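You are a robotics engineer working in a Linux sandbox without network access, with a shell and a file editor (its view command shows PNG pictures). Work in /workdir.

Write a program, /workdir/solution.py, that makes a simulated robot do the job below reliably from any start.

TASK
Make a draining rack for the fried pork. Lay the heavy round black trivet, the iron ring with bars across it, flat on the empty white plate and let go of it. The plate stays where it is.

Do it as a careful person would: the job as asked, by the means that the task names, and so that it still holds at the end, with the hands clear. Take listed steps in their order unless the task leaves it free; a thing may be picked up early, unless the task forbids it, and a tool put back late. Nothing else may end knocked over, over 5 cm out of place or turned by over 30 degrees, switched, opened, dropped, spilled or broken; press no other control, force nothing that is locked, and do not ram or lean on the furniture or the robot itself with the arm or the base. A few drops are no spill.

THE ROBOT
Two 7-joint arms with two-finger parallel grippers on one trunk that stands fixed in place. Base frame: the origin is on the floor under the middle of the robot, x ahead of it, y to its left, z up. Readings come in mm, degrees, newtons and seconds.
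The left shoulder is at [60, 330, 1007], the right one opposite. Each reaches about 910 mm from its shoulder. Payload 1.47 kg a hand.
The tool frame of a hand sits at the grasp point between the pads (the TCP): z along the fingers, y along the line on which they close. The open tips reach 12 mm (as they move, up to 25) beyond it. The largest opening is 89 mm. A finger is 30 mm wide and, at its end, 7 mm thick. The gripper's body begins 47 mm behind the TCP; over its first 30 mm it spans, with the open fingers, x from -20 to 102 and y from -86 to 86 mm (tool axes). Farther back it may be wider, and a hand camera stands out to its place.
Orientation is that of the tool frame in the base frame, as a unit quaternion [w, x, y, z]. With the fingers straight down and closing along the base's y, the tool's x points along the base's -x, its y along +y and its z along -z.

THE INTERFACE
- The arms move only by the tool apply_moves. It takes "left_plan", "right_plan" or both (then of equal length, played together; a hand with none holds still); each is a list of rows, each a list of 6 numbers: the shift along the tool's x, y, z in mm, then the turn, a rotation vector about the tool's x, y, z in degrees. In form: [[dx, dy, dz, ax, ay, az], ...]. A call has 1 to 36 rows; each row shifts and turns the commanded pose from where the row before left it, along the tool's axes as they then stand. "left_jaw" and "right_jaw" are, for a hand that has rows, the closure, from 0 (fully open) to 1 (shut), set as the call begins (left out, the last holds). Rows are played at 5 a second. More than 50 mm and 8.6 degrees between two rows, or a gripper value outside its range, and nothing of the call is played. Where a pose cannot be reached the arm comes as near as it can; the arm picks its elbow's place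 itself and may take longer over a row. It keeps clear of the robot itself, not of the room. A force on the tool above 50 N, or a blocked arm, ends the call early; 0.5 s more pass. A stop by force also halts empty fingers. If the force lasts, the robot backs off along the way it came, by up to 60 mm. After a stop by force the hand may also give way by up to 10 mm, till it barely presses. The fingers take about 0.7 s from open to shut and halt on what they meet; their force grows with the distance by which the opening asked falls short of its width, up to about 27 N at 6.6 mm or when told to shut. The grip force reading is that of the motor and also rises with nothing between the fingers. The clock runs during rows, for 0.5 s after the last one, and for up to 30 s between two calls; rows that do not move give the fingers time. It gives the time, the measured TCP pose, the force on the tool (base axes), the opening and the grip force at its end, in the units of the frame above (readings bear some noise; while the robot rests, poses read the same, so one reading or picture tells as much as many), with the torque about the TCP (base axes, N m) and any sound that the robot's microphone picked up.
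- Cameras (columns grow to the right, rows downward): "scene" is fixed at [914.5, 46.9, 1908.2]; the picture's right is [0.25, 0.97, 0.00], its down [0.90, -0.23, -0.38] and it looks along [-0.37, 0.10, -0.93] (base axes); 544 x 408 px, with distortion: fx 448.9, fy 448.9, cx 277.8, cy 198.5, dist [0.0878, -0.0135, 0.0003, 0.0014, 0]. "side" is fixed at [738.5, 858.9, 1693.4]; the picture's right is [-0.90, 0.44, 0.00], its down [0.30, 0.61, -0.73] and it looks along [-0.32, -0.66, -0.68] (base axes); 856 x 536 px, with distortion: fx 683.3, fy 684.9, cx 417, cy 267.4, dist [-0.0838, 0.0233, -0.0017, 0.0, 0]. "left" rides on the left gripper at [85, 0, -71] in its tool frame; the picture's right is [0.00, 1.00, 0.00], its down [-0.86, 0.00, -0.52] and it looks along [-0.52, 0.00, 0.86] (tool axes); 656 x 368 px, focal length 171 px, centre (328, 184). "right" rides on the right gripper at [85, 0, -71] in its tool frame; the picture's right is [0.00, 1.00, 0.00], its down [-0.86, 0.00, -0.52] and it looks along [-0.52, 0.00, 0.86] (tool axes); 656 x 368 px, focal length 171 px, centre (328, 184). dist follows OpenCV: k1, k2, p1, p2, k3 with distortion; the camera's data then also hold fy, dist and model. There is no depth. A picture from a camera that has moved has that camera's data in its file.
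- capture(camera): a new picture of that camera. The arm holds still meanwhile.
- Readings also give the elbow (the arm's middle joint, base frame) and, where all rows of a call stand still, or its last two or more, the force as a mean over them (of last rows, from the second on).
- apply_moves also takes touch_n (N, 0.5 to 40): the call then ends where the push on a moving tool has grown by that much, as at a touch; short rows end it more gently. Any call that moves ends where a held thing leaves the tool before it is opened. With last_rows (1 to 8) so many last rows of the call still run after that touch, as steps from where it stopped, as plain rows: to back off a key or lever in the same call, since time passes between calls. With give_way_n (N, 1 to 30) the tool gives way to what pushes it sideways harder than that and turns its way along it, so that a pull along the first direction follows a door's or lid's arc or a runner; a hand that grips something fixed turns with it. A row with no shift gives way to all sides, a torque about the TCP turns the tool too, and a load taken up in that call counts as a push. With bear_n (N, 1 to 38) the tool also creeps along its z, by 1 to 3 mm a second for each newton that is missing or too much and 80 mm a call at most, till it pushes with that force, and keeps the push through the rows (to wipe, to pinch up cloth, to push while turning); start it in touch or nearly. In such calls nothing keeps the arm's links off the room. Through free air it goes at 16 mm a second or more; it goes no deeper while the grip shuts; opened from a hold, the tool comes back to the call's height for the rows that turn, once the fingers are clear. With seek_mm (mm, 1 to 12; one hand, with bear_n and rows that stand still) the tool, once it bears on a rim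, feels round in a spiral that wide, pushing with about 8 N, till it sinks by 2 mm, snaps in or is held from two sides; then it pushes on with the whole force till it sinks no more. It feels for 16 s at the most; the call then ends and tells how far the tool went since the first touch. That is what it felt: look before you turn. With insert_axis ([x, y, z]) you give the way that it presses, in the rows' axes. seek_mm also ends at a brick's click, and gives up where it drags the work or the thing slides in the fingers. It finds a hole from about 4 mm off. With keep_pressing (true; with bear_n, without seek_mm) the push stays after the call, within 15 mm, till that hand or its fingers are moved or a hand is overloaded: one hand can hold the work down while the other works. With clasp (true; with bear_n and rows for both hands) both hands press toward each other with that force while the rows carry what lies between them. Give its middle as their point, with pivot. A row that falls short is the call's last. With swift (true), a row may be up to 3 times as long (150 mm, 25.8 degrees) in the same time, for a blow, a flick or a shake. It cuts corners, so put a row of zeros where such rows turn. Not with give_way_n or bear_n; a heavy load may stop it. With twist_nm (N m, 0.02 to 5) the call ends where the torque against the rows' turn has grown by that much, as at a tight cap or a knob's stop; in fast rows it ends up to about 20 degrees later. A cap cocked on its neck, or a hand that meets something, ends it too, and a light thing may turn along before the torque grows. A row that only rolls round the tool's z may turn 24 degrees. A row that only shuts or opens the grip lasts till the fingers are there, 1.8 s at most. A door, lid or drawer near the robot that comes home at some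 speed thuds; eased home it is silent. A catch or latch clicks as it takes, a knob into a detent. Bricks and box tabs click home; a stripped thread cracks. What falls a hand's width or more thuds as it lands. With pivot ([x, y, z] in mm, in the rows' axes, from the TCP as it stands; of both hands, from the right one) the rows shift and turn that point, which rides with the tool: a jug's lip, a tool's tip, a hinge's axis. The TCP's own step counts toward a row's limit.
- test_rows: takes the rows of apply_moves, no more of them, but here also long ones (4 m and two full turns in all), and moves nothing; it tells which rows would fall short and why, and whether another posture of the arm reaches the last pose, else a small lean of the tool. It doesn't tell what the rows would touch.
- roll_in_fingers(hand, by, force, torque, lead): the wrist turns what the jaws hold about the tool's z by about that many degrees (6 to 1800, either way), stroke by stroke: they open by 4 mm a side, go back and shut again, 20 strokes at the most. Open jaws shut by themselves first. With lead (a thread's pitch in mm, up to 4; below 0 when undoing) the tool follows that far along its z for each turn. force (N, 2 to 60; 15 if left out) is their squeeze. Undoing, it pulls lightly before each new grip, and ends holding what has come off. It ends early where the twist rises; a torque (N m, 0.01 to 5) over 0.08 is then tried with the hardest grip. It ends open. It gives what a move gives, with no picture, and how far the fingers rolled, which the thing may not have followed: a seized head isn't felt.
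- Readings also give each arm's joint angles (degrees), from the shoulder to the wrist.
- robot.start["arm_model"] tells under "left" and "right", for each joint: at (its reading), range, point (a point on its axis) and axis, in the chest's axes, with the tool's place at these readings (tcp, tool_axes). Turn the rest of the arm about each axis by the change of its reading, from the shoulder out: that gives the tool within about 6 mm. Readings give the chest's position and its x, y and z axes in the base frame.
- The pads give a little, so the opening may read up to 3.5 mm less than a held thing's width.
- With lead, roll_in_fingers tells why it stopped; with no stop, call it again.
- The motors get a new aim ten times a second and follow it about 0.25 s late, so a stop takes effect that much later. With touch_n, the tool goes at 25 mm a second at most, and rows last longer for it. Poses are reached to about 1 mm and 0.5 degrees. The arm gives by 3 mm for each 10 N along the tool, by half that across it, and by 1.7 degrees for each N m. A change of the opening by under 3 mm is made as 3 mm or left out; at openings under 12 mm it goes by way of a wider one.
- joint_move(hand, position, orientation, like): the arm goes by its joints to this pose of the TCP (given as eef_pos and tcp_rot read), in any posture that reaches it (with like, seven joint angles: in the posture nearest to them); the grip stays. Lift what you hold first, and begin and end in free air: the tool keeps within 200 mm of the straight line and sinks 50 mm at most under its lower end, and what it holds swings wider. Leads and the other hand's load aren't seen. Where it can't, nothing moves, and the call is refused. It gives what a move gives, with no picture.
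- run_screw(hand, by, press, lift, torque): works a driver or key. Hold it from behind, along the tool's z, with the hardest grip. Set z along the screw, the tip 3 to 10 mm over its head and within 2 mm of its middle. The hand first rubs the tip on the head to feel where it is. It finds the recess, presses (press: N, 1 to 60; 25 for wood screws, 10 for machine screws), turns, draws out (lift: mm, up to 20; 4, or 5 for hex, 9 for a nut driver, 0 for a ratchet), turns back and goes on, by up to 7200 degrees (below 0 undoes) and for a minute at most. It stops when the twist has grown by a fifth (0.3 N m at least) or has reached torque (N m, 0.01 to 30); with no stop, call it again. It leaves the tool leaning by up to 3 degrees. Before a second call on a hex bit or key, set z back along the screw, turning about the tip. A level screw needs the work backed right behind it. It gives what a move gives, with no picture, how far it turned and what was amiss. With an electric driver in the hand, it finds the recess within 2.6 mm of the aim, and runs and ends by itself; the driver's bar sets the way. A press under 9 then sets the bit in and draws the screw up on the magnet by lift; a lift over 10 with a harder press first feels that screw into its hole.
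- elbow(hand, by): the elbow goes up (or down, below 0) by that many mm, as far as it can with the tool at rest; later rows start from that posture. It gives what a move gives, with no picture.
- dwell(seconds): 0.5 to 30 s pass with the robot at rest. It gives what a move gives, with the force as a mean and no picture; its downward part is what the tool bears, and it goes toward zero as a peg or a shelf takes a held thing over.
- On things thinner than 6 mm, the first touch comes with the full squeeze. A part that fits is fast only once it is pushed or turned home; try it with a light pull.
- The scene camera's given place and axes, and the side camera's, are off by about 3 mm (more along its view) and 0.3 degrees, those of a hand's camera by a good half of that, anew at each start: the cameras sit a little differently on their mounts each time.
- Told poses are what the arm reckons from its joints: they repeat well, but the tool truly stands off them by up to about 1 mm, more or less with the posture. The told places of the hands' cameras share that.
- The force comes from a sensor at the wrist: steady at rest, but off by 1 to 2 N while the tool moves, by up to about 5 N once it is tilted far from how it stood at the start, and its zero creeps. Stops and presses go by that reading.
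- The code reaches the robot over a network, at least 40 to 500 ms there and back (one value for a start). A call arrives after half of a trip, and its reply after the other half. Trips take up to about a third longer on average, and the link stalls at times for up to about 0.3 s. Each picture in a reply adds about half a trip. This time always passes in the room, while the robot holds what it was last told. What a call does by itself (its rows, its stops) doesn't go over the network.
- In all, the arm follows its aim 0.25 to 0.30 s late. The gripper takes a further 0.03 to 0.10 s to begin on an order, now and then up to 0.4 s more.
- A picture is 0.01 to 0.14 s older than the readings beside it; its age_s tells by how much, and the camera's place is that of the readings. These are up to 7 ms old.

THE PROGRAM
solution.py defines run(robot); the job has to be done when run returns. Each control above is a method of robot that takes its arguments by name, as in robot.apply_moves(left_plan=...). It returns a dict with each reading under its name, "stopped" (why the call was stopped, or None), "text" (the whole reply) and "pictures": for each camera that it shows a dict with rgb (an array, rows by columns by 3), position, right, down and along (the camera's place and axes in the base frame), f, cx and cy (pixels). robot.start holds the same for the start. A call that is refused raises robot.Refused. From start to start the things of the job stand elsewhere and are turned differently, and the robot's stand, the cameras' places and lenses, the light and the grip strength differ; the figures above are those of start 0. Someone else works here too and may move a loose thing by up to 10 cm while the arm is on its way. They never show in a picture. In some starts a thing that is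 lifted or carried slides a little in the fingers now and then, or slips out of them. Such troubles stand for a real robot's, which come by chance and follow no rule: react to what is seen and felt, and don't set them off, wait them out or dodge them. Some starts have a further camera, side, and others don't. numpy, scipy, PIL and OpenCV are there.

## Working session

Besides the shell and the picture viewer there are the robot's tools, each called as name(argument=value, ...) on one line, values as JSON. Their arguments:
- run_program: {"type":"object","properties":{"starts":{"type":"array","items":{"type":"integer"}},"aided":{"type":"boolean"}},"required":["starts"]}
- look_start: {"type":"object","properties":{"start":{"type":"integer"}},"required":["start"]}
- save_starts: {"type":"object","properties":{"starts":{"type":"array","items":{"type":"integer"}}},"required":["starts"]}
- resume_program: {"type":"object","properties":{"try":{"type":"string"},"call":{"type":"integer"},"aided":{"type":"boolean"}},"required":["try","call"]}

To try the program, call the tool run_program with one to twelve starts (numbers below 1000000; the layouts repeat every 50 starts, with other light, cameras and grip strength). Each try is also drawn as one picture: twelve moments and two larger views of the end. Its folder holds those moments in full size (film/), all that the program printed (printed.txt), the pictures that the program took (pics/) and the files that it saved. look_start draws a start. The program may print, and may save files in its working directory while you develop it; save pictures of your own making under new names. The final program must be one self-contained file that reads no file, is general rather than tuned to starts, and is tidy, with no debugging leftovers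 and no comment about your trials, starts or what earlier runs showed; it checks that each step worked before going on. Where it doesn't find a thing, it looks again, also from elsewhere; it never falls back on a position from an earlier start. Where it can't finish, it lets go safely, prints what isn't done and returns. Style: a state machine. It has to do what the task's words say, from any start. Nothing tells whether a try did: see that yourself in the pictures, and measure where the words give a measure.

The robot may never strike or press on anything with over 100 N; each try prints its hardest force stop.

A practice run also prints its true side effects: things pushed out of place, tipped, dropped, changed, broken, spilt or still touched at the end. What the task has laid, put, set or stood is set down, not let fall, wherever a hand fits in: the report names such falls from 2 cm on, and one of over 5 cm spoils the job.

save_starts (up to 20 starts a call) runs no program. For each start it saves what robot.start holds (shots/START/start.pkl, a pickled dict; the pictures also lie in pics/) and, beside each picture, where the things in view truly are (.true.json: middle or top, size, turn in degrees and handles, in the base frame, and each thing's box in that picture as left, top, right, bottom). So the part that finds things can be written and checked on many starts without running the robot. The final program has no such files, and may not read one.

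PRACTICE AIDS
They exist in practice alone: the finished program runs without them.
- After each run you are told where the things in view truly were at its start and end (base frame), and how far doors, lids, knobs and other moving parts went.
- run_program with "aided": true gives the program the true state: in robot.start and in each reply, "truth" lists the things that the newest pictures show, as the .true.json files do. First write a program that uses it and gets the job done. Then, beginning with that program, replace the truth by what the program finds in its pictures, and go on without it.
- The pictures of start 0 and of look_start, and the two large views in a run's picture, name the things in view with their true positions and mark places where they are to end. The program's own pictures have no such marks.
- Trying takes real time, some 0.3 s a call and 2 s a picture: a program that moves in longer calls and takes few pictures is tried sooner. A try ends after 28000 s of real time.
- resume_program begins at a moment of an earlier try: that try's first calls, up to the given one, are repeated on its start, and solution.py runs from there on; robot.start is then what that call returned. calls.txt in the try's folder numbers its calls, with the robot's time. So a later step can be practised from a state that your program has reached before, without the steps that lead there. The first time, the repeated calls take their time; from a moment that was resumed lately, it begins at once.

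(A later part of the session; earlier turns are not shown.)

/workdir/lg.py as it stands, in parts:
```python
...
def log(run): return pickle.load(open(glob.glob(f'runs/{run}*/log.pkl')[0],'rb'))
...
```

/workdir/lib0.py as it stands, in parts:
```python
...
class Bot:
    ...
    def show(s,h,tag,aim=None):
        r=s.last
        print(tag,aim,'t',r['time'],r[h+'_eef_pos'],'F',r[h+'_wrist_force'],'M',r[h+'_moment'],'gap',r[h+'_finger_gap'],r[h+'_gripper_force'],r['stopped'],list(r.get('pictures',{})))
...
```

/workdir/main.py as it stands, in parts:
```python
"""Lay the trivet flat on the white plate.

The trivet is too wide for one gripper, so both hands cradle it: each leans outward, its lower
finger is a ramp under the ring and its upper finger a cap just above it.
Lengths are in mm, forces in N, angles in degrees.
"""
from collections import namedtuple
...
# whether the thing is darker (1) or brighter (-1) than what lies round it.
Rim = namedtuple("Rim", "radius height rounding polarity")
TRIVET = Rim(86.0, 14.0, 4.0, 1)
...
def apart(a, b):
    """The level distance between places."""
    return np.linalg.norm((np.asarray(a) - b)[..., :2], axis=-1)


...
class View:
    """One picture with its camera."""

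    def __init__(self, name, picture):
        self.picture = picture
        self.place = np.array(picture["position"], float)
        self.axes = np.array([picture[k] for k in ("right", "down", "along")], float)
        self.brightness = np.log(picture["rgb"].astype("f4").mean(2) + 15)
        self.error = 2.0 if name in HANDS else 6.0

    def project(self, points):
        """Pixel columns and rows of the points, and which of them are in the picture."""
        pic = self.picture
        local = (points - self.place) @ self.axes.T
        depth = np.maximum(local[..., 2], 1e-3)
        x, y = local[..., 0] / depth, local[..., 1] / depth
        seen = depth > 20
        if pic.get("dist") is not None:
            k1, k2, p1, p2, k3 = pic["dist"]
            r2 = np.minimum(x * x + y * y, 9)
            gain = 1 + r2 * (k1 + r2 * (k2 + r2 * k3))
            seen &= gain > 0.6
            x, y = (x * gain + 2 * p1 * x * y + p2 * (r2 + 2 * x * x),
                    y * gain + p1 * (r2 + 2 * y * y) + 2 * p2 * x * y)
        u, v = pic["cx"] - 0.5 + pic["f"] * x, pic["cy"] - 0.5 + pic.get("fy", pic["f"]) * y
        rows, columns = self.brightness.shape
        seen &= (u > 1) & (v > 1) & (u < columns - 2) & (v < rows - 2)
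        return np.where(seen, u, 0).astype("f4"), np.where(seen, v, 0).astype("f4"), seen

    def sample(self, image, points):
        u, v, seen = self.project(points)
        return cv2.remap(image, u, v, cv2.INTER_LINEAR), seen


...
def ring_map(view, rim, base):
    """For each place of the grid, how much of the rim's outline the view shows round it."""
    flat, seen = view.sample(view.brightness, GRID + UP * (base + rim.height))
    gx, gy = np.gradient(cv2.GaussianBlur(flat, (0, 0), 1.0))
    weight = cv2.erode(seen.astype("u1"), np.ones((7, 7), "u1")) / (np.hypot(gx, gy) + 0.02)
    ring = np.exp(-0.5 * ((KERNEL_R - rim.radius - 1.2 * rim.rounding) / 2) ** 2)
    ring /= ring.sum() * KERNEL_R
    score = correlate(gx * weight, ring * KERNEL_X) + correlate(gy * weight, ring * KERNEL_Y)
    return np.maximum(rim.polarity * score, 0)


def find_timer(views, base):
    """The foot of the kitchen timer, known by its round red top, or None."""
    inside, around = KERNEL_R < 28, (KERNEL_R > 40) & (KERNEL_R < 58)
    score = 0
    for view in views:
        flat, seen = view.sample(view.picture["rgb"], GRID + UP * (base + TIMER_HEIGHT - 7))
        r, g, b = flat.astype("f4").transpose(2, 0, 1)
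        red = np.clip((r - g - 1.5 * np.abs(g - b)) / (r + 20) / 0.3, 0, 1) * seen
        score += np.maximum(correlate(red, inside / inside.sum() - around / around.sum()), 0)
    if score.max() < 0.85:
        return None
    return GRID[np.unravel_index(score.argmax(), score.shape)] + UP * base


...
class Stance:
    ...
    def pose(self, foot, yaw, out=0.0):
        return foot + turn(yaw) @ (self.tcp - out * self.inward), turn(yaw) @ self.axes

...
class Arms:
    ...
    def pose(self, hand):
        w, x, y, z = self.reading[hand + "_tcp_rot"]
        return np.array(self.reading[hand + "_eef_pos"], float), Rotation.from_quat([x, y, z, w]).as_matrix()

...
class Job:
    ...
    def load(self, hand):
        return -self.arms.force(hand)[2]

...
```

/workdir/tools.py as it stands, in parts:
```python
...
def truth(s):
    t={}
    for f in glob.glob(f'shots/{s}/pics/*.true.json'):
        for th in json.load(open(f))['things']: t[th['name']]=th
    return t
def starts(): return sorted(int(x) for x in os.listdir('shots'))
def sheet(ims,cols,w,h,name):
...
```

```bash
cd /workdir && cat dbg.py mk.sh lg.py x2.py tools.py t_plan.py; ls runs
```

```text
# ======== practice wrapper
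import pickle, sys
VERBOSE = __VERBOSE__
_run = run
class _Spy:
    def __init__(s, robot):
        s.r = robot; s.start = robot.start; s.Refused = robot.Refused; s.log = [('start', 'start', robot.start)]; s.state = ''; s.job = None; s.n = 0
    def truth(s, r):
        return ' '.join('%s%s t%s z%s' % (t['name'][:6], t['centre'], t.get('tilt'), t.get('foot_top_z')) for t in r.get('truth', []) if t['name'] in ('trivet', 'side plate'))
    def __getattr__(s, name):
        f = getattr(s.r, name)
        def g(**k):
            s.n += 1
            try: r = f(**k)
            except s.r.Refused as e:
                print('   #%d REFUSED' % s.n, name, str(e)[:200]); raise
            s.log.append((s.state, name, r))
            if name == 'capture':
                if k['camera'] == 'right' and VERBOSE: print('      TRUE', s.truth(r))
            elif name != 'test_rows' and (VERBOSE > 1 or (r['stopped'] and 'as much as was asked' not in r['stopped']) or 'short' in r['text']):
                o = ''
                for h in HANDS:
                    F = np.array(r[h + '_wrist_force']) - s.job.arms.zero[h]
                    d = np.array(r[h + '_eef_pos']) - s.job.arms.aim[h][0]
                    o += ' | z%.1f d%s F%s g%.1f/%.0f' % (r[h + '_eef_pos'][2], d.round(1), F.round(1), r[h + '_finger_gap'], r[h + '_gripper_force'])
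                print('   #%d' % s.n, name[:5], o, (r['stopped'] or '')[:60], 'SHORT ' + r['text'][r['text'].find('short') - 80:][:250] if 'short' in r['text'] else '')
                if VERBOSE > 2 and s.state in ('clasp', 'lift', 'carry', 'set_down', 'release'): print('      TRUE', s.truth(s.r.capture(camera='right')))
            return r
        return g
def run(robot):
    np.set_printoptions(suppress=True, precision=1)
    spy = _Spy(robot); job = spy.job = Job(spy)
    def wrap(name):
        f = getattr(job, name)
        def g():
            spy.state = name; n0 = spy.n
            nxt = f()
            o = ''
            if name == 'approach' and job.hold: o = '%s %s %s' % ([(x.lean, x.rake) for x in job.hold.stances.values()], job.hold.pick_yaw, job.hold.place_yaw)
            if name in ('clasp', 'lift', 'carry', 'align', 'set_down'): o = 'sq %.1f load %.1f %.1f' % (job.squeeze(), job.load('left'), job.load('right'))
            if VERBOSE or name in ('survey', 'approach', 'carry', 'verify', 'back_off', 'slide', 'nudge'): print('%s #%d t%.0f' % (name, n0, job.arms.reading['time']), job.trivet, job.plate, o)
            return nxt
        setattr(job, name, g)
    for name in __STATES__:
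        if hasattr(job, name): wrap(name)
    try: job.run()
    finally: pickle.dump(spy.log, open('log.pkl', 'wb'))
#!/bin/bash
# mk.sh VERBOSE [extra]
ST="('survey','search','approach','descend','clasp','lift','carry','align','set_down','release','back_off','verify','slide','nudge','put_back','finish')"
(cat main.py; [ -n "$2" ] && cat $2; sed "s/__VERBOSE__/$1/; s/__STATES__/$ST/" dbg.py) > solution.py
python3 -c "import solution"
import sys,glob
from tools import *
np.set_printoptions(suppress=True,precision=2)
def log(run): return pickle.load(open(glob.glob(f'runs/{run}*/log.pkl')[0],'rb'))
if __name__=='__main__':
  L=log(sys.argv[1]); z=None
  for i,(st,name,r) in enumerate(L):
    if name=='capture':
        if 'right' in r['pictures']: print(i,st,'TRUE',[(t['centre'],t['tilt'],t['yaw']) for t in r.get('truth',[]) if t['name']=='trivet'])
        continue
    if name=='test_rows': continue
    print(i,st,r['time'],*['| %s F%s M%s g%s %s'%(r[h+'_eef_pos'],r[h+'_wrist_force'],r[h+'_moment'],r[h+'_finger_gap'],r[h+'_gripper_force']) for h in('left','right')],(r['stopped'] or '')[:30], [l for l in r['text'].split('\n') if 'sound' in l or 'heard' in l])

def _exp(self):
    A=self.arms
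    def tr():
        r=self.robot.r.capture(camera='right'); return [t for t in r['truth'] if t['name']=='trivet'][0]
    T=[t for t in self.robot.start['truth'] if t['name']=='trivet'][0]
    Stance.CAP_GAP=12
    st={h:Stance(h,35,0) for h in HANDS}; self.hold=Hold(st,0,0,0)
    c=np.array([*T['centre'][:2],850.])
    yaws=[y for y in np.arange(-40,41,3.) if min(s.spare_reach(c+UP*20,y) for s in st.values())>8]
    print(yaws)
    P=self.poses(c+UP*HOVER_HEIGHT,yaws[0],STAND_OFF)
    for h in HANDS: A.swing(h,*hover_pose(h,*P[h]))
    A.set_gaps({h:s.gap for h,s in st.items()})
    for y in yaws:
        self.yaw=y
        T=tr(); c=np.array([*T['centre'][:2],850.])
        A.follow([self.poses(c+UP*z,y,10) for z in ((30,1) if y==yaws[0] else (1,))],10)
        A.tare()
        self.close_in(10+6); s1=self.squeeze(); self.close_in(3)
        gapw=(A.pose('right')[0]-A.pose('left')[0])@self.inward('left')
        A.shift_both(UP*28,4)
        F=A.force('left')-A.force('right'); T1=tr()
        A.shift_both(LEFT*-50,12);A.shift_both(LEFT*50,12);A.shift_both(LEFT*-50,12);A.shift_both(LEFT*50,12)
        T2=tr()
        print('yaw',y,'rel %.0f'%((y-T['yaw'])%90),'s1 %.1f sq %.1f'%(s1,self.squeeze()),'w %.1f'%gapw,'Fdir %.1f'%(np.degrees(np.arctan2(-F[0],F[1]))-y),'tilt',T1['tilt'],T2['tilt'],'z',T1['centre'][2],T2['centre'][2],'dyaw',T2['yaw']-T['yaw'])
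        A.shift_both(UP*-28,4); self.close_in(-20)
    self.rise()
Job.survey=_exp
import pickle, json, numpy as np, cv2, glob, os
def load(s): return pickle.load(open(f'shots/{s}/start.pkl','rb'))
def truth(s):
    t={}
    for f in glob.glob(f'shots/{s}/pics/*.true.json'):
        for th in json.load(open(f))['things']: t[th['name']]=th
    return t
def starts(): return sorted(int(x) for x in os.listdir('shots'))
def sheet(ims,cols,w,h,name):
    rows=(len(ims)+cols-1)//cols
    S=np.zeros((rows*h,cols*w,3),np.uint8)
    for i,(lab,im) in enumerate(ims):
        k=min(w/im.shape[1],h/im.shape[0])
        im=cv2.resize(im,None,fx=k,fy=k,interpolation=cv2.INTER_AREA if k<1 else cv2.INTER_CUBIC)[:h,:w].copy()
        cv2.putText(im,str(lab),(4,18),0,0.6,(255,255,0),2)
        S[i//cols*h:i//cols*h+im.shape[0],i%cols*w:i%cols*w+im.shape[1]]=im
    cv2.imwrite(name,S[...,::-1])
def project(cam,P):
    P=np.asarray(P,float)-np.asarray(cam['position'],float)
    z=P@np.asarray(cam['along']); x=P@np.asarray(cam['right'])/z; y=P@np.asarray(cam['down'])/z
    if cam.get('dist') is not None:
        k1,k2,p1,p2,k3=cam['dist']; r2=x*x+y*y; g=1+r2*(k1+r2*(k2+r2*k3))
        x,y=x*g+2*p1*x*y+p2*(r2+2*x*x), y*g+p1*(r2+2*y*y)+2*p2*x*y
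    return cam['cx']+cam['f']*x, cam['cy']+cam.get('fy',cam['f'])*y
def rect(cam,c,z,half,res,yaw=0):
    a=np.arange(-half,half,res); U,V=np.meshgrid(a,-a)
    cs,sn=np.cos(np.radians(yaw)),np.sin(np.radians(yaw))
    P=np.stack([c[0]+cs*U-sn*V,c[1]+sn*U+cs*V,np.full(U.shape,z)],-1)
    u,v=project(cam,P)
    return cv2.remap(cam['rgb'],u.astype('f4'),v.astype('f4'),cv2.INTER_CUBIC)
from tools import *
import main as m, time
E=[]
for s in starts():
    st=load(s);t=truth(s); V=[m.View(k,v) for k,v in st['pictures'].items()]
    t0=time.time()
    A=m.find_rim(V,m.TRIVET,850,height_error=30);B=m.find_rim(V,m.PLATE,850,height_error=30);T=m.find_timer(V,850)
    t1=time.time()
    ea=A-[*t['trivet']['centre'][:2],850]; eb=B-[*t['side plate']['centre'][:2],850];E.append(np.r_[ea,eb])
    A[2]=B[2]=850
    h=m.plan_hold(A,B,T)
    print(s,ea.round(1),eb.round(1),'%.1f %.1f'%(t1-t0,time.time()-t1),None if h is None else ([(x.lean,x.rake) for x in h.stances.values()],int(h.pick_yaw),int(h.place_yaw),round(h.cost,1)))
print(np.mean(E,0).round(1),np.std(E,0).round(1))
003_start0
004_start0
005_start18
006_start25
007_start16
008_start18
009_start18
010_start18
011_start11
011_start16
011_start25
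011_start27
011_start30
011_start39
012_start16
012_start27
013_start14
013_start18
```

```bash
cd /workdir && ls runs/011_start16 runs/011_start16/film runs/011_start16/pics; python3 - <<'E'
from lg import *
L=log('011_start16')
for i,(st,name,r) in enumerate(L):
    if name=='capture': print(i,st,list(r['pictures']),[(t['name'],t['centre'],t.get('yaw'),t.get('tilt')) for t in r.get('truth',[]) if t['name']=='trivet'])
print(json.dumps(L[0][2]['truth'],indent=0)[:3000])
E
```

```text
runs/011_start16:
calls.txt
film
film.png
log.pkl
pics
printed.txt
solution.py

runs/011_start16/film:
00_0s.png
01_0s.png
02_9s.png
03_22s.png
04_28s.png
05_35s.png
06_40s.png
07_46s.png
08_52s.png
09_64s.png
10_64s.png
11_65s.png

runs/011_start16/pics:
000_left.json
000_left.png
000_right.json
000_right.png
000_scene.json
000_scene.png
000_side.json
000_side.png
001_scene.json
001_scene.png
002_right.json
002_right.png
003_left.json
003_left.png
004_side.json
004_side.png
009_left.json
009_left.png
010_right.json
010_right.png
018_left.json
018_left.png
019_right.json
019_right.png
035_left.json
035_left.png
036_right.json
036_right.png
051_scene.json
051_scene.png
052_right.json
052_right.png
053_left.json
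053_left.png
054_side.json
054_side.png
1 survey ['scene'] [('trivet', [603.0, 135.0, 859.0], -155.0, 0)]
2 survey ['right'] [('trivet', [603.0, 135.0, 859.0], -155.0, 0)]
3 survey ['left'] [('trivet', [603.0, 135.0, 859.0], -155.0, 0)]
4 survey ['side'] [('trivet', [603.0, 135.0, 859.0], -155.0, 0)]
8 descend ['left'] [('trivet', [603.0, 135.0, 859.0], -155.0, 0)]
9 descend ['right'] [('trivet', [603.0, 135.0, 859.0], -155.0, 0)]
15 clasp ['left'] [('trivet', [603.0, 135.0, 859.0], -155.0, 0)]
16 clasp ['right'] [('trivet', [603.0, 135.0, 859.0], -155.0, 0)]
28 align ['left'] [('trivet', [667.0, -232.0, 892.0], -156.0, 10)]
29 align ['right'] [('trivet', [667.0, -232.0, 892.0], -156.0, 10)]
41 verify ['scene'] [('trivet', [666.0, -231.0, 875.0], -155.0, 0)]
42 verify ['right'] [('trivet', [666.0, -231.0, 875.0], -155.0, 0)]
43 verify ['left'] [('trivet', [666.0, -231.0, 875.0], -155.0, 0)]
44 verify ['side'] [('trivet', [666.0, -231.0, 875.0], -155.0, 0)]
[
{
"name": "trivet",
"centre": [
603.0,
135.0,
859.0
],
"size": [
180.0,
180.0,
18.0
],
"yaw": -155.0,
"tilt": 0,
"foot_top_z": [
850.0,
868.0
]
},
{
"name": "side plate",
"centre": [
667.0,
-232.0,
860.0
],
"size": [
200.0,
197.0,
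20.0
],
"yaw": 72.0,
"tilt": 0,
"foot_top_z": [
850.0,
870.0
]
}
]
```

View /workdir/runs/011_start16/film.png

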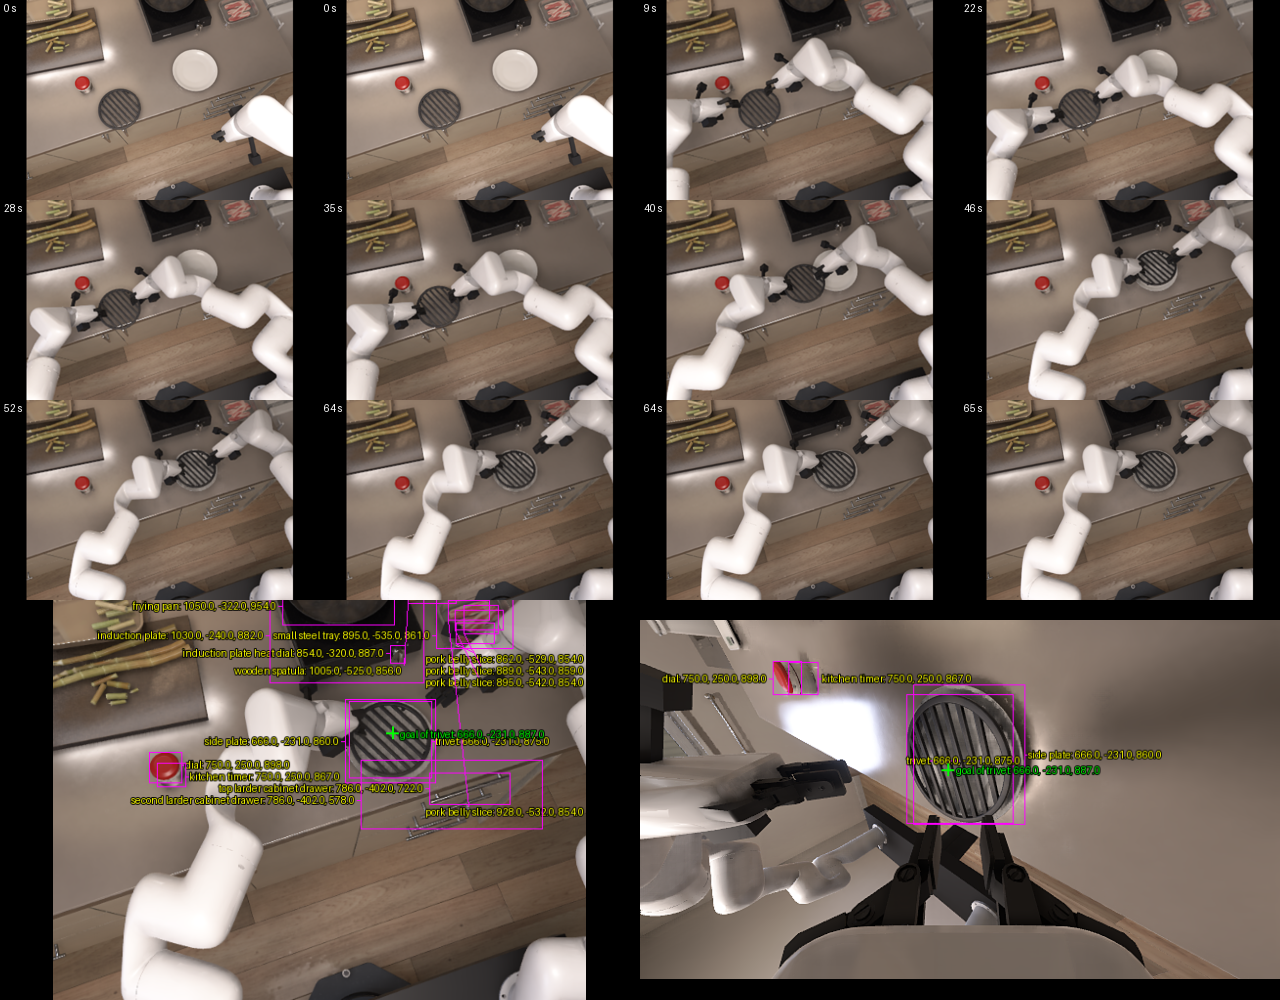

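```bash
cd /workdir && python3 - <<'E'
from lg import *
L=log('011_start16')
ims=[]
for i in (15,16,28,29):
    r=L[i][2]
    for k,p in r['pictures'].items():
        im=p['rgb'][20:300,180:480].astype('f4'); im=(255*(im/255)**0.55).astype('u1')
        ims.append((f'{i}{k}',im))
sheet(ims,2,750,700,'a.png')
E
```

```text
(no output)
```

View /workdir/a.png

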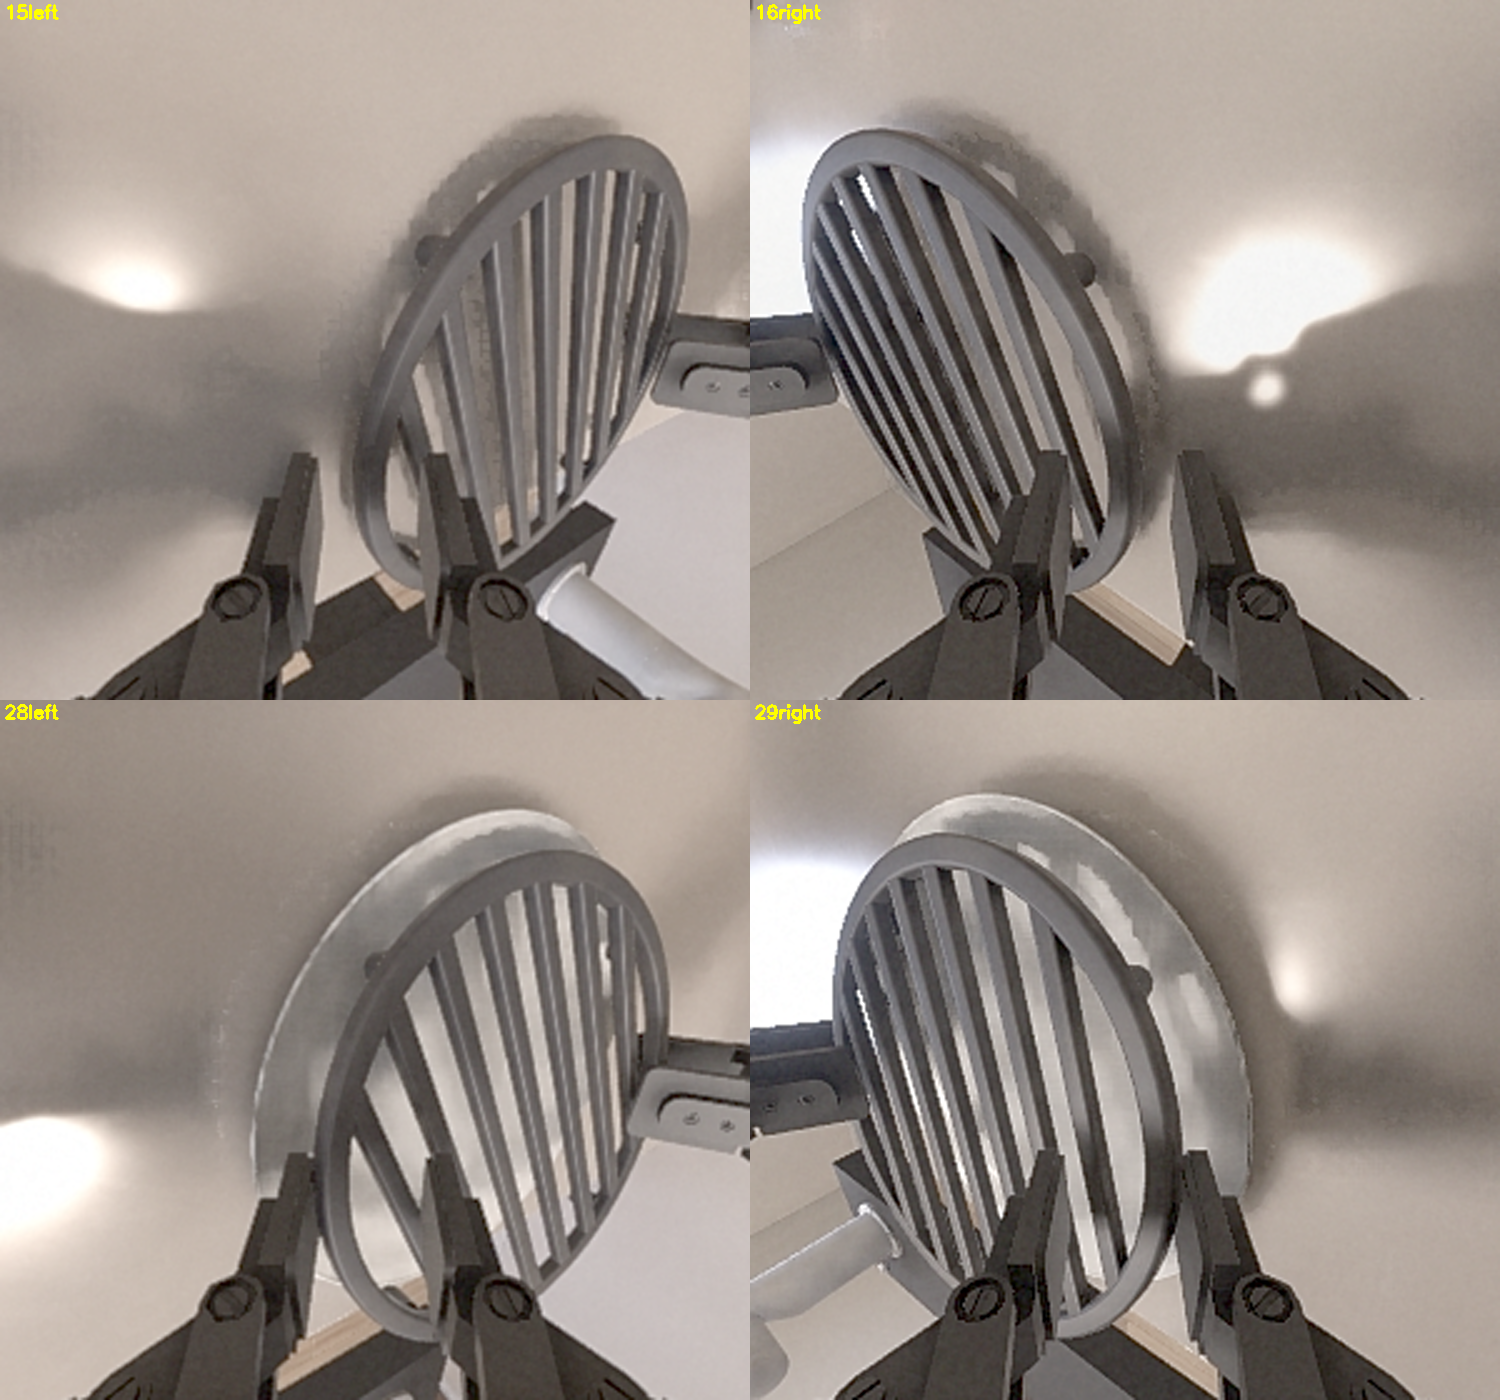

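```bash
cd /workdir && python3 - <<'E'
from lg import *
L=log('011_start16')
def back(p,u,v,z):
    d=np.array(p['along'])+np.array(p['right'])*(u-p['cx']+.5)/p['f']+np.array(p['down'])*(v-p['cy']+.5)/p['f']
    return np.array(p['position'])+d*(z-p['position'][2])/d[2]
c=np.array([603,135.])
for i,k,pts in ((15,'left',[(430,250),(640,233),(567,465)]),(16,'right',[(328,270),(330,555)])):
    p=L[i][2]['pictures'][k]
    for x,y in pts:
        P=back(p,180+x/2.5,20+y/2.5,854)[:2]-c
        print(k,P,np.hypot(*P),np.degrees(np.arctan2(P[1],P[0])),(np.degrees(np.arctan2(P[1],P[0]))+155)%360)
E
cat runs/013_start14/printed.txt | head -40;  cat runs/013_start18/printed.txt | head -40
```

```text
left [55.88 63.63] 84.68596684969525 48.71155882324933 203.71155882324933
left [ 60.35 -51.65] 79.4351868240752 -40.56148667001225 114.43851332998776
left [-58.57 -60.57] 84.25295265726463 -134.04041774300524 20.959582256994764
right [ 62.51 -57.89] 85.20015190287911 -42.80449645311598 112.19550354688403
right [-52.5  -62.15] 81.35596575528925 -130.18605185426213 24.813948145737868
[np.float64(-40.0), np.float64(-37.0), np.float64(-34.0), np.float64(-31.0), np.float64(-28.0), np.float64(-25.0), np.float64(-22.0), np.float64(-19.0), np.float64(-16.0), np.float64(-13.0), np.float64(-10.0), np.float64(-7.0), np.float64(-4.0), np.float64(-1.0), np.float64(2.0), np.float64(5.0), np.float64(8.0), np.float64(11.0), np.float64(14.0), np.float64(17.0), np.float64(20.0), np.float64(23.0)]
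yaw -40.0 rel 19 s1 0.9 sq -0.5 w 146.5 Fdir 202.7 tilt 0 0 z 859.0 859.0 dyaw 11.0
   #14 apply  | z888.0 d[-20.6  14.2  -0.7] F[-0.8 -0.7 -2.7] g42.5/0 | z888.8 d[-16.6  11.2   0.1] F[-0.2  1.   0. ] g42.2/0  SHORT of reach, approached as far as the arm can: row 4 (row 4: the arm is stretched; short by 10.0 mm and 0.0 degrees)
right_eef_pos: [576.1, 98.8, 888.8]
right_tcp_rot: [-0.283, 0.902, -0.311, 0.099]
right_wrist_force: [-1.5, 3.2, 0.1]
right_moment: [-0.
yaw -37.0 rel 10 s1 7.7 sq 8.5 w 158.3 Fdir 3.4 tilt 17 14 z 884.0 887.0 dyaw 4.0
yaw -34.0 rel 11 s1 6.7 sq 8.2 w 159.1 Fdir 6.7 tilt 16 17 z 883.0 885.0 dyaw 3.0
yaw -31.0 rel 13 s1 7.3 sq 7.0 w 159.4 Fdir 6.4 tilt 17 17 z 884.0 884.0 dyaw 4.0
yaw -28.0 rel 13 s1 7.1 sq 7.2 w 159.3 Fdir 4.3 tilt 17 17 z 885.0 885.0 dyaw 3.0
yaw -25.0 rel 14 s1 7.9 sq 7.8 w 159.6 Fdir 6.4 tilt 17 18 z 886.0 885.0 dyaw 4.0
yaw -22.0 rel 14 s1 7.6 sq 7.8 w 159.7 Fdir 6.2 tilt 17 17 z 885.0 885.0 dyaw 4.0
yaw -19.0 rel 14 s1 8.2 sq 8.2 w 159.5 Fdir 4.3 tilt 16 17 z 886.0 885.0 dyaw 4.0
yaw -16.0 rel 15 s1 7.0 sq 7.1 w 159.9 Fdir 7.3 tilt 17 17 z 885.0 885.0 dyaw 4.0
yaw -13.0 rel 15 s1 7.3 sq 6.5 w 160.2 Fdir 6.2 tilt 17 17 z 886.0 885.0 dyaw 4.0
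yaw -10.0 rel 15 s1 7.4 sq 7.3 w 160.4 Fdir 4.1 tilt 17 17 z 886.0 885.0 dyaw 4.0
yaw -7.0 rel 15 s1 7.7 sq 7.0 w 159.8 Fdir 3.2 tilt 16 16 z 887.0 886.0 dyaw 4.0
yaw -4.0 rel 15 s1 7.6 sq 6.9 w 160.4 Fdir 7.4 tilt 16 16 z 886.0 886.0 dyaw 4.0
yaw -1.0 rel 15 s1 7.2 sq 6.9 w 160.1 Fdir 7.9 tilt 17 16 z 885.0 886.0 dyaw 5.0
yaw 2.0 rel 14 s1 7.3 sq 7.0 w 159.9 Fdir 4.2 tilt 18 17 z 886.0 886.0 dyaw 4.0
   #155 apply  | z886.2 d[-22.3  18.7  -2.5] F[0.3 0.1 0.4] g42.5/0 | z886.1 d[-15.    2.5  -2.6] F[-0.2 -0.6 -1.8] g41.5/1  SHORT of reach, approached as far as the arm can: row 4 (row 4: the arm is stretched; short by 3.0 mm and 0.0 degrees)
left joints allow a turn about the tool's z of: [200.0, -200.0]
right joints allow a turn about the tool's z of: [160.0, -200.0]
chest po
   #157 apply  | z906.6 d[-22.2  20.3 -10.1] F[ 0.2  2.8 -2.7] g43.2/2 | z903.5 d[-16.3  -0.  -13.2] F[ 0.7 -2.6 -2.7] g42.2/2  SHORT of reach, approached as far as the arm can: row 6 (row 6: the arm is stretched; short by 4.0 mm and 0.0 degrees)
left joints allow a turn about the tool's z of: [200.0, -200.0]
right joints allow a turn about the tool's z of: [150.0, -200.0]
chest po
yaw 5.0 rel 14 s1 0.3 sq -0.1 w 164.3 Fdir -0.1 tilt 10 0 z 874.0 859.0 dyaw 1.0
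yaw 8.0 rel 15 s1 2.4 sq 0.7 w 164.6 Fdir 12.9 tilt 0 0 z 859.0 859.0 dyaw 1.0
   #175 apply  | z880.3 d[-25.   32.7  -8.4] F[-1.9  0.7  1. ] g43.2/1 | z878.5 d[-15.8 -12.5 -10.2] F[ 0.6 -0.3  0.6] g40.5/0  SHORT of reach, approached as far as the arm can: row 2 (row 2: the arm is stretched; short by 4.0 mm and 0.0 degrees)
left joints allow a turn about the tool's z of: [210.0, -200.0]
right joints allow a turn about the tool's z of: [160.0, -190.0]
chest po
   #177 apply  | z899.6 d[-25.3  30.6 -17.1] F[-1.3 -1.4 -2.9] g42.5/0 | z893.1 d[-17.5 -13.8 -23.6] F[ 1.4 -0.3 -2.1] g43.9/0  SHORT of reach, approached as far as the arm can: row 6 (row 6: the arm is stretched; short by 4.0 mm and 0.0 degrees)
left joints allow a turn about the tool's z of: [210.0, -200.0]
right joints allow a turn about the tool's z of: [160.0, -190.0]
chest po
yaw 11.0 rel 17 s1 0.7 sq 0.6 w 193.3 Fdir 101.9 tilt 0 0 z 859.0 859.0 dyaw 5.0
[np.float64(-31.0), np.float64(-28.0), np.float64(-25.0), np.float64(-22.0), np.float64(-19.0), np.float64(-16.0), np.float64(-13.0), np.float64(-10.0), np.float64(-7.0), np.float64(-4.0), np.float64(-1.0), np.float64(2.0), np.float64(5.0), np.float64(8.0), np.float64(11.0), np.float64(14.0), np.float64(17.0)]
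yaw -31.0 rel 48 s1 6.3 sq 8.3 w 158.8 Fdir 7.7 tilt 1 1 z 887.0 887.0 dyaw 2.0
yaw -28.0 rel 51 s1 7.0 sq 9.2 w 159.1 Fdir 5.4 tilt 0 3 z 887.0 888.0 dyaw 2.0
yaw -25.0 rel 53 s1 7.3 sq 9.9 w 159.6 Fdir 2.1 tilt 1 5 z 887.0 888.0 dyaw 1.0
yaw -22.0 rel 56 s1 7.6 sq 10.0 w 160.2 Fdir -0.8 tilt 0 3 z 886.0 887.0 dyaw 1.0
yaw -19.0 rel 60 s1 7.9 sq 10.2 w 158.9 Fdir -4.3 tilt 0 1 z 887.0 887.0 dyaw 0.0
yaw -16.0 rel 64 s1 6.8 sq 9.3 w 158.6 Fdir -1.8 tilt 1 1 z 887.0 887.0 dyaw 1.0
yaw -13.0 rel 67 s1 7.1 sq 8.5 w 158.2 Fdir 7.3 tilt 1 1 z 887.0 887.0 dyaw 2.0
yaw -10.0 rel 69 s1 7.6 sq 9.7 w 159.1 Fdir 3.6 tilt 0 1 z 887.0 887.0 dyaw 1.0
yaw -7.0 rel 72 s1 8.4 sq 10.6 w 159.0 Fdir 1.4 tilt 0 1 z 887.0 888.0 dyaw 1.0
yaw -4.0 rel 75 s1 8.3 sq 10.3 w 158.2 Fdir -1.8 tilt 0 1 z 887.0 888.0 dyaw 0.0
yaw -1.0 rel 79 s1 8.4 sq 9.8 w 157.9 Fdir -7.3 tilt 1 1 z 887.0 888.0 dyaw 0.0
yaw 2.0 rel 83 s1 7.9 sq 9.8 w 157.2 Fdir 7.4 tilt 1 1 z 887.0 887.0 dyaw 1.0
yaw 5.0 rel 85 s1 8.7 sq 10.4 w 157.0 Fdir 5.6 tilt 0 1 z 887.0 888.0 dyaw 1.0
yaw 8.0 rel 88 s1 8.6 sq 10.9 w 157.6 Fdir 2.4 tilt 0 1 z 887.0 888.0 dyaw 1.0
yaw 11.0 rel 1 s1 8.4 sq 10.5 w 158.0 Fdir -0.0 tilt 1 1 z 887.0 887.0 dyaw 1.0
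yaw 14.0 rel 4 s1 9.1 sq 8.6 w 157.4 Fdir -3.7 tilt 3 4 z 890.0 891.0 dyaw -1.0
yaw 17.0 rel 8 s1 9.8 sq 11.3 w 155.6 Fdir -2.4 tilt 1 1 z 886.0 887.0 dyaw 0.0
survey #0 t436 None None 
```

```bash
cd /workdir && cp main.py main_v1.py && python3 - <<'E'
from tools import *
import main as m
g=np.stack(np.meshgrid(np.arange(-70,70.1,2),np.arange(-70,70.1,2),[0.]),-1)[:,:,0]
win=np.clip(1-(np.hypot(g[...,0],g[...,1])/72)**4,0,1)
H=np.arange(0,180.); 
res=[]
for s in starts():
    st=load(s);t=truth(s); V={k:m.View(k,v) for k,v in st['pictures'].items()}
    c=np.array([*t['trivet']['centre'][:2],866.])
    o=[]
    for k,v in V.items():
        f,seen=v.sample(v.brightness,g+c); w=win*seen
        if w.sum()<100: continue
        f=(f-(f*w).sum()/w.sum())*w/win.sum()
        best=max(((abs((f*np.exp(2j*np.pi*(-g[...,0]*np.sin(np.radians(h))+g[...,1]*np.cos(np.radians(h)))/p)).sum()),h,p) for h in H[::2] for p in (19,20,21,22,23,24)))
        o.append('%s %.2f %+d p%d'%(k[:2],best[0],(best[1]-t['trivet']['yaw']+90)%180-90,best[2]))
    if s%3==0: print(s,' | '.join(o))
print([s for s in starts() if 'side' not in load(s)['pictures']])
E
python3 -c "import scipy,cv2,numpy;print(scipy.__version__,cv2.__version__,numpy.__version__)"; nproc
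```

```text
0 sc 0.12 -1 p20 | ri 0.14 -1 p21 | le 0.09 +1 p20 | si 0.08 -1 p20
3 sc 0.27 +0 p20 | ri 0.04 -2 p21 | le 0.08 +0 p20 | si 0.07 +0 p21
6 sc 0.12 +0 p21 | ri 0.08 +0 p20 | le 0.09 +0 p20 | si 0.06 +0 p21
9 sc 0.08 +0 p20 | ri 0.11 +0 p21 | le 0.10 +0 p20 | si 0.08 +0 p21
12 sc 0.04 -2 p21 | ri 0.11 +0 p20 | le 0.21 +0 p20 | si 0.21 +0 p20
15 sc 0.05 +0 p20 | ri 0.30 +0 p20 | le 0.26 +0 p20 | si 0.09 +2 p20
18 sc 0.17 -1 p20 | ri 0.15 +1 p20 | le 0.07 -1 p20 | si 0.10 +1 p20
21 sc 0.15 +1 p20 | ri 0.39 +1 p20 | le 0.10 +1 p20 | si 0.04 -1 p20
24 sc 0.21 +1 p20 | ri 0.10 -1 p20 | le 0.12 +1 p20 | si 0.04 +1 p20
27 sc 0.23 +0 p20 | ri 0.20 +0 p20 | le 0.08 +0 p20 | si 0.09 +0 p20
30 sc 0.13 +0 p21 | ri 0.08 +0 p20 | le 0.13 +0 p20 | si 0.08 +0 p20
33 sc 0.16 -3 p20 | ri 0.07 -1 p20 | le 0.11 -1 p23 | si 0.15 +1 p21
36 sc 0.12 -1 p20 | ri 0.08 +1 p20 | le 0.12 -1 p20 | si 0.25 -1 p21
39 sc 0.19 +0 p20 | ri 0.22 +0 p21 | le 0.04 +0 p19 | si 0.11 +0 p20
[]
1.16.1 4.12.0 2.3.5
2
```

```bash
cd /workdir && cat > part1.py <<'E'
"""Lay the trivet flat on the white plate.

The trivet is too wide for one gripper, so both hands cradle it: each leans outward and presses
its lower finger under the ring like a ramp, between two of the feet.
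Lengths are in mm, forces in N, angles in degrees.
"""
from collections import namedtuple

import cv2
import numpy as np
from scipy.spatial.transform import Rotation

SIDE = {"left": 1, "right": -1}
HANDS = tuple(SIDE)
AHEAD, LEFT, UP = np.eye(3)

# A round edge: the radius and height of its centre line, the radius of its rounding, and
# whether the thing is darker (1) or brighter (-1) than what lies round it.
Rim = namedtuple("Rim", "radius height rounding polarity")
TRIVET = Rim(86.0, 14.0, 4.0, 1)
PLATE = Rim(97.5, 18.3, 1.7, -1)
TRIVET_RADIUS, PLATE_RADIUS = 90.0, 100.0
BAR_PITCH, FOOT_BEARING = 20.3, 22.5
TIMER_RADIUS, TIMER_HEIGHT = 32.0, 63.0
COUNTER_HEIGHT, SEAT_HEIGHT = 850.0, 16.0


def unit(v):
    return v / np.linalg.norm(v, axis=-1, keepdims=True)


def turn(yaw):
    return Rotation.from_rotvec(np.multiply.outer(yaw, UP), degrees=True).as_matrix()


def apart(a, b):
    """The level distance between places."""
    return np.linalg.norm(a[..., :2] - b[..., :2], axis=-1)


# ---------------------------------------------------------------- seeing

class View:
    """One picture with its camera."""

    def __init__(self, name, picture):
        self.picture = picture
        self.place = np.array(picture["position"], float)
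        self.axes = np.array([picture[k] for k in ("right", "down", "along")], float)
        self.brightness = np.log(picture["rgb"].astype("f4").mean(2) + 15)
        self.error = 2.0 if name in HANDS else 6.0

    def project(self, points):
        """Pixel columns and rows of the points, and which of them are in the picture."""
        pic = self.picture
        local = (points - self.place) @ self.axes.T
        depth = np.maximum(local[..., 2], 1e-3)
        x, y = local[..., 0] / depth, local[..., 1] / depth
        seen = depth > 20
        if pic.get("dist") is not None:
            k1, k2, p1, p2, k3 = pic["dist"]
            r2 = np.minimum(x * x + y * y, 9)
            gain = 1 + r2 * (k1 + r2 * (k2 + r2 * k3))
            seen &= gain > 0.6
            x, y = (x * gain + 2 * p1 * x * y + p2 * (r2 + 2 * x * x),
                    y * gain + p1 * (r2 + 2 * y * y) + 2 * p2 * x * y)
        u, v = pic["cx"] - 0.5 + pic["f"] * x, pic["cy"] - 0.5 + pic.get("fy", pic["f"]) * y
        rows, columns = self.brightness.shape
        seen &= (u > 1) & (v > 1) & (u < columns - 2) & (v < rows - 2)
        return np.where(seen, u, 0).astype("f4"), np.where(seen, v, 0).astype("f4"), seen

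    def sample(self, image, points):
        u, v, seen = self.project(points)
        return cv2.remap(image, u, v, cv2.INTER_LINEAR), seen


def mesh(*ranges):
    return np.stack(np.meshgrid(*ranges, indexing="ij"), -1)


CELL = 3.0
GRID = mesh(np.arange(380, 1080, CELL), np.arange(-750, 750, CELL), [0.0])[:, :, 0]
KERNEL_X, KERNEL_Y = np.mgrid[-40:41, -40:41] * CELL
KERNEL_R = np.hypot(KERNEL_X, KERNEL_Y) + 1e-6


def correlate(image, kernel):
    return cv2.filter2D(image.astype("f4"), -1, kernel.astype("f4"),
                        borderType=cv2.BORDER_CONSTANT)


def ring_map(view, rim, base):
    """For each place of the grid, how much of the rim's outline the view shows round it."""
    flat, seen = view.sample(view.brightness, GRID + UP * (base + rim.height))
    gx, gy = np.gradient(cv2.GaussianBlur(flat, (0, 0), 1.0))
    weight = cv2.erode(seen.astype("u1"), np.ones((7, 7), "u1")) / (np.hypot(gx, gy) + 0.02)
    ring = np.exp(-0.5 * ((KERNEL_R - rim.radius - 1.2 * rim.rounding) / 2) ** 2)
    ring /= ring.sum() * KERNEL_R
    score = correlate(gx * weight, ring * KERNEL_X) + correlate(gy * weight, ring * KERNEL_Y)
    return np.maximum(rim.polarity * score, 0)


def find_timer(views):
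    """The foot of the kitchen timer, known by its round red top, or None."""
    inside, around = KERNEL_R < 28, (KERNEL_R > 40) & (KERNEL_R < 58)
    score = 0
    for view in views:
        flat, seen = view.sample(view.picture["rgb"], GRID + UP * (COUNTER_HEIGHT + TIMER_HEIGHT - 7))
        r, g, b = flat.astype("f4").transpose(2, 0, 1)
        red = np.clip((r - g - 1.5 * np.abs(g - b)) / (r + 20) / 0.3, 0, 1) * seen
        score += np.maximum(correlate(red, inside / inside.sum() - around / around.sum()), 0)
    if score.max() < 0.85:
        return None
    return GRID[np.unravel_index(score.argmax(), score.shape)] + UP * COUNTER_HEIGHT


# A rim's pose is the point under its middle, then its slopes along x and y. A leeway tells
# how far each of these five may lie from what is expected.
POSE_STEP = np.array([3, 3, 4, 0.05, 0.05])
RESTING = np.array([15, 15, 2, 0.005, 0.005])
LOOSE = np.array([15, 15, 13, 0.26, 0.26])
BEARINGS = np.linspace(0, 2 * np.pi, 120, endpoint=False)
OUTWARD = np.stack([np.cos(BEARINGS), np.sin(BEARINGS), 0 * BEARINGS], 1)
OFFSETS = np.arange(-40, 40.1, 0.5)


def rim_edges(view, rim, pose, cover):
    """At each bearing: the edge strength at each offset from the rim's expected outline, how that
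    offset changes with the pose, and its scatter. What a trivet at cover hides is no edge."""
    normal = unit(np.append(-pose[3:], 1))
    outward = unit(OUTWARD - np.outer(OUTWARD @ normal, normal))
    line = pose[:3] + UP * rim.height + rim.radius * outward
    across = unit(np.cross(line - view.place, np.cross(normal, outward)))
    points = line[:, None] + (rim.rounding + OFFSETS[:, None]) * across[:, None]
    profile, seen = view.sample(view.brightness, points)
    if cover is not None:
        sight = points - view.place
        share = (cover[2] + TRIVET.height - view.place[2]) / sight[..., 2]
        seen &= apart(view.place + share[..., None] * sight, cover) > TRIVET_RADIUS + 4
    seen = cv2.erode(seen.astype("u1"), np.ones((1, 7), "u1"))
    pixel = np.maximum((line - view.place) @ view.axes[2], 20) / view.picture["f"]
    slope = np.gradient(cv2.GaussianBlur(profile, (7, 1), 1.3), OFFSETS, axis=1) * pixel[:, None]
    model = np.column_stack([across, across[:, 2:] * rim.radius * outward[:, :2]])
    return np.maximum(rim.polarity * slope, 0) * seen, model, np.hypot(0.7 * pixel, 0.8)


def vote_pose(views, rim, pose, leeway, cover):
    """Of the poses within leeway, the one whose outline runs along the most edges."""
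    counts = (leeway / POSE_STEP).astype(int)
    trials = mesh(*[np.arange(-n, n + 1) for n in counts]).reshape(-1, 5) * POSE_STEP
    votes = -np.square(trials / leeway).sum(1)
    for view in views:
        edges, model, _ = rim_edges(view, rim, pose, cover)
        support = cv2.dilate(edges / (edges + 0.12), np.ones((1, 2 * int(view.error) + 1), "u1"))
        support = cv2.GaussianBlur(support, (9, 1), 2)
        for row, change in zip(support[::2], model[::2]):
            votes += np.interp(trials @ change, OFFSETS, row)
    return pose + trials[votes.argmax()]


def measure(views, rim, foot, leeway=RESTING, cover=None):
    """The pose of a rim near foot, or None where the views show too little of it.

    Each camera's own small displacement is fitted along with the pose."""
    expected = np.concatenate([foot, np.zeros(2 + 3 * len(views))])
    doubt = np.concatenate([0.7 * leeway, np.repeat([view.error for view in views], 3)])
    fit = expected.copy()
    fit[:5] = vote_pose(views, rim, expected[:5], leeway, cover)
    for slack in (0.5, 0.3, 0.1, 0, 0):
        normal, pull, shares = np.diag(doubt ** -2), (expected - fit) / doubt ** 2, []
        for index, view in enumerate(views):
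            own = np.eye(5, len(fit))
            own[:3, 5 + 3 * index:8 + 3 * index] = np.eye(3)
            edges, model, scatter = rim_edges(view, rim, own @ fit, cover)
            window = scatter + slack * view.error
            best = (edges * np.exp(-0.5 * (OFFSETS / (2 * window[:, None])) ** 2)).argmax(1)
            miss, strength = OFFSETS[best], edges[np.arange(len(best)), best]
            found = (strength > 0.03) * np.exp(-0.5 * (miss / (1.5 * window)) ** 2)
            weighted = (model @ own).T * found / (8 * scatter ** 2)
            normal, pull = normal + weighted @ model @ own, pull + weighted @ miss
            shares.append(found.mean())
        fit += np.linalg.solve(normal, pull)
    measure.shares = np.round(shares, 2)
    return fit[:5] if sum(share for share in shares if share > 0.25) > 0.6 else None


def find_rim(views, rim, heights=(0.0,)):
    """A rough foot of a round thing that stands at one of the heights over the counter, or None."""
    bases = COUNTER_HEIGHT + np.array(heights)
    score = np.array([sum(ring_map(view, rim, base) ** 2 for view in views) for base in bases])
    level, *cell = np.unravel_index(score.argmax(), score.shape)
    find_rim.score = score.max()
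    return GRID[tuple(cell)] + UP * bases[level] if score.max() > 0.6 else None


def find_bars(views, pose):
    """The heading of the bars of a trivet at pose, or None where no bars show."""
    patch = mesh(np.arange(-70, 71, 2.5), np.arange(-70, 71, 2.5))
    window = np.clip(1 - (np.linalg.norm(patch, axis=-1) / 72) ** 4, 0, 1)
    points = pose[:3] + np.dstack([patch, TRIVET.height + 2 + patch @ pose[3:]])
    headings = np.arange(180.0)
    waves = np.exp(2j * np.pi * patch.reshape(-1, 2) @ turn(headings)[:, :2, 1].T / BAR_PITCH)
    score = 0
    for view in views:
        flat, seen = view.sample(view.brightness, points)
        weight = window * seen / window.sum()
        contrast = flat - (flat * weight).sum() / (weight.sum() + 1e-9)
        score += np.abs((contrast * weight).ravel() @ waves)
    find_bars.score = score.max() / (np.median(score) + 1e-9)
    return headings[score.argmax()] if score.max() > 4 * np.median(score) else None
E
cat > t_vis.py <<'E'
from lg import *
import importlib,time
m=importlib.import_module(sys.argv[1])
E=[]
for s in starts():
    st=load(s);t=truth(s); V=[m.View(k,v) for k,v in st['pictures'].items() if k not in sys.argv[2:]]
    t0=time.time()
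    a=m.find_rim(V,m.TRIVET,(0,16));sa=m.find_rim.score;b=m.find_rim(V,m.PLATE);sb=m.find_rim.score;T=m.find_timer(V)
    if a is None or b is None: print(s,'none',sa,sb); continue
    A2=m.measure(V,m.TRIVET,a,m.LOOSE);t1=time.time(); a[2]=850
    A=m.measure(V,m.TRIVET,a);s1=m.measure.shares;B=m.measure(V,m.PLATE,b);s2=m.measure.shares
    if A is None or B is None: print(s,'unmeasured',s1,s2); continue
    h=m.find_bars(V,A)
    ea=A[:3]-[*t['trivet']['centre'][:2],850]; eb=B[:3]-[*t['side plate']['centre'][:2],850]; e2=A2-[*t['trivet']['centre'][:2],850,0,0];e2[3:]*=57.3
    eh=(h-t['trivet']['yaw']+90)%180-90
    E.append(np.r_[ea,eb,e2,eh,sa,sb,m.find_bars.score,s1.sum(),s2.sum(),T is None,t1-t0])
E=np.array(E)
for f in (np.mean,np.std,np.min,np.max): print(f(E,0).round(1))
E
python3 t_vis.py part1; python3 t_vis.py part1 side
```

```text
[ 0.1 -0.1 -0.4 -0.9  0.4  0.8  0.4  0.2 -1.2  0.1 -0.6 -0.1  1.8  1.9
 42.1  3.6  3.5  0.   0.5]
[ 1.5  1.7  0.7  1.4  1.5  0.8  1.5  2.   2.   0.6  0.8  0.5  0.3  0.4
 13.2  0.2  0.3  0.   0.1]
[-2.7 -3.8 -2.  -5.1 -1.6 -1.4 -2.7 -4.1 -5.1 -2.5 -4.6 -1.   1.2  1.1
 18.4  3.2  2.7  0.   0.5]
[ 3.8  4.4  1.4  2.4  4.5  2.3  4.1  6.4  3.8  1.6  0.5  1.   2.6  2.7
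 80.7  3.9  4.   0.   0.8]
[-0.  -0.2 -0.4 -1.   0.3  0.7  0.2 -0.2 -1.   0.1 -0.  -0.1  1.4  1.4
 40.2  2.7  2.6  0.   0.4]
[ 1.6  1.8  0.7  1.5  1.7  0.7  1.7  2.   2.   0.3  0.4  0.6  0.3  0.3
 15.5  0.1  0.3  0.   0. ]
[-2.9 -4.4 -1.8 -5.4 -2.3 -1.2 -2.9 -7.5 -4.9 -0.5 -0.7 -1.   0.9  0.8
 14.   2.5  1.9  0.   0.4]
[ 4.2  5.   1.4  2.5  5.   2.2  4.3  4.7  3.5  1.   1.3  1.   2.1  2.
 77.4  2.9  3.   0.   0.5]
```

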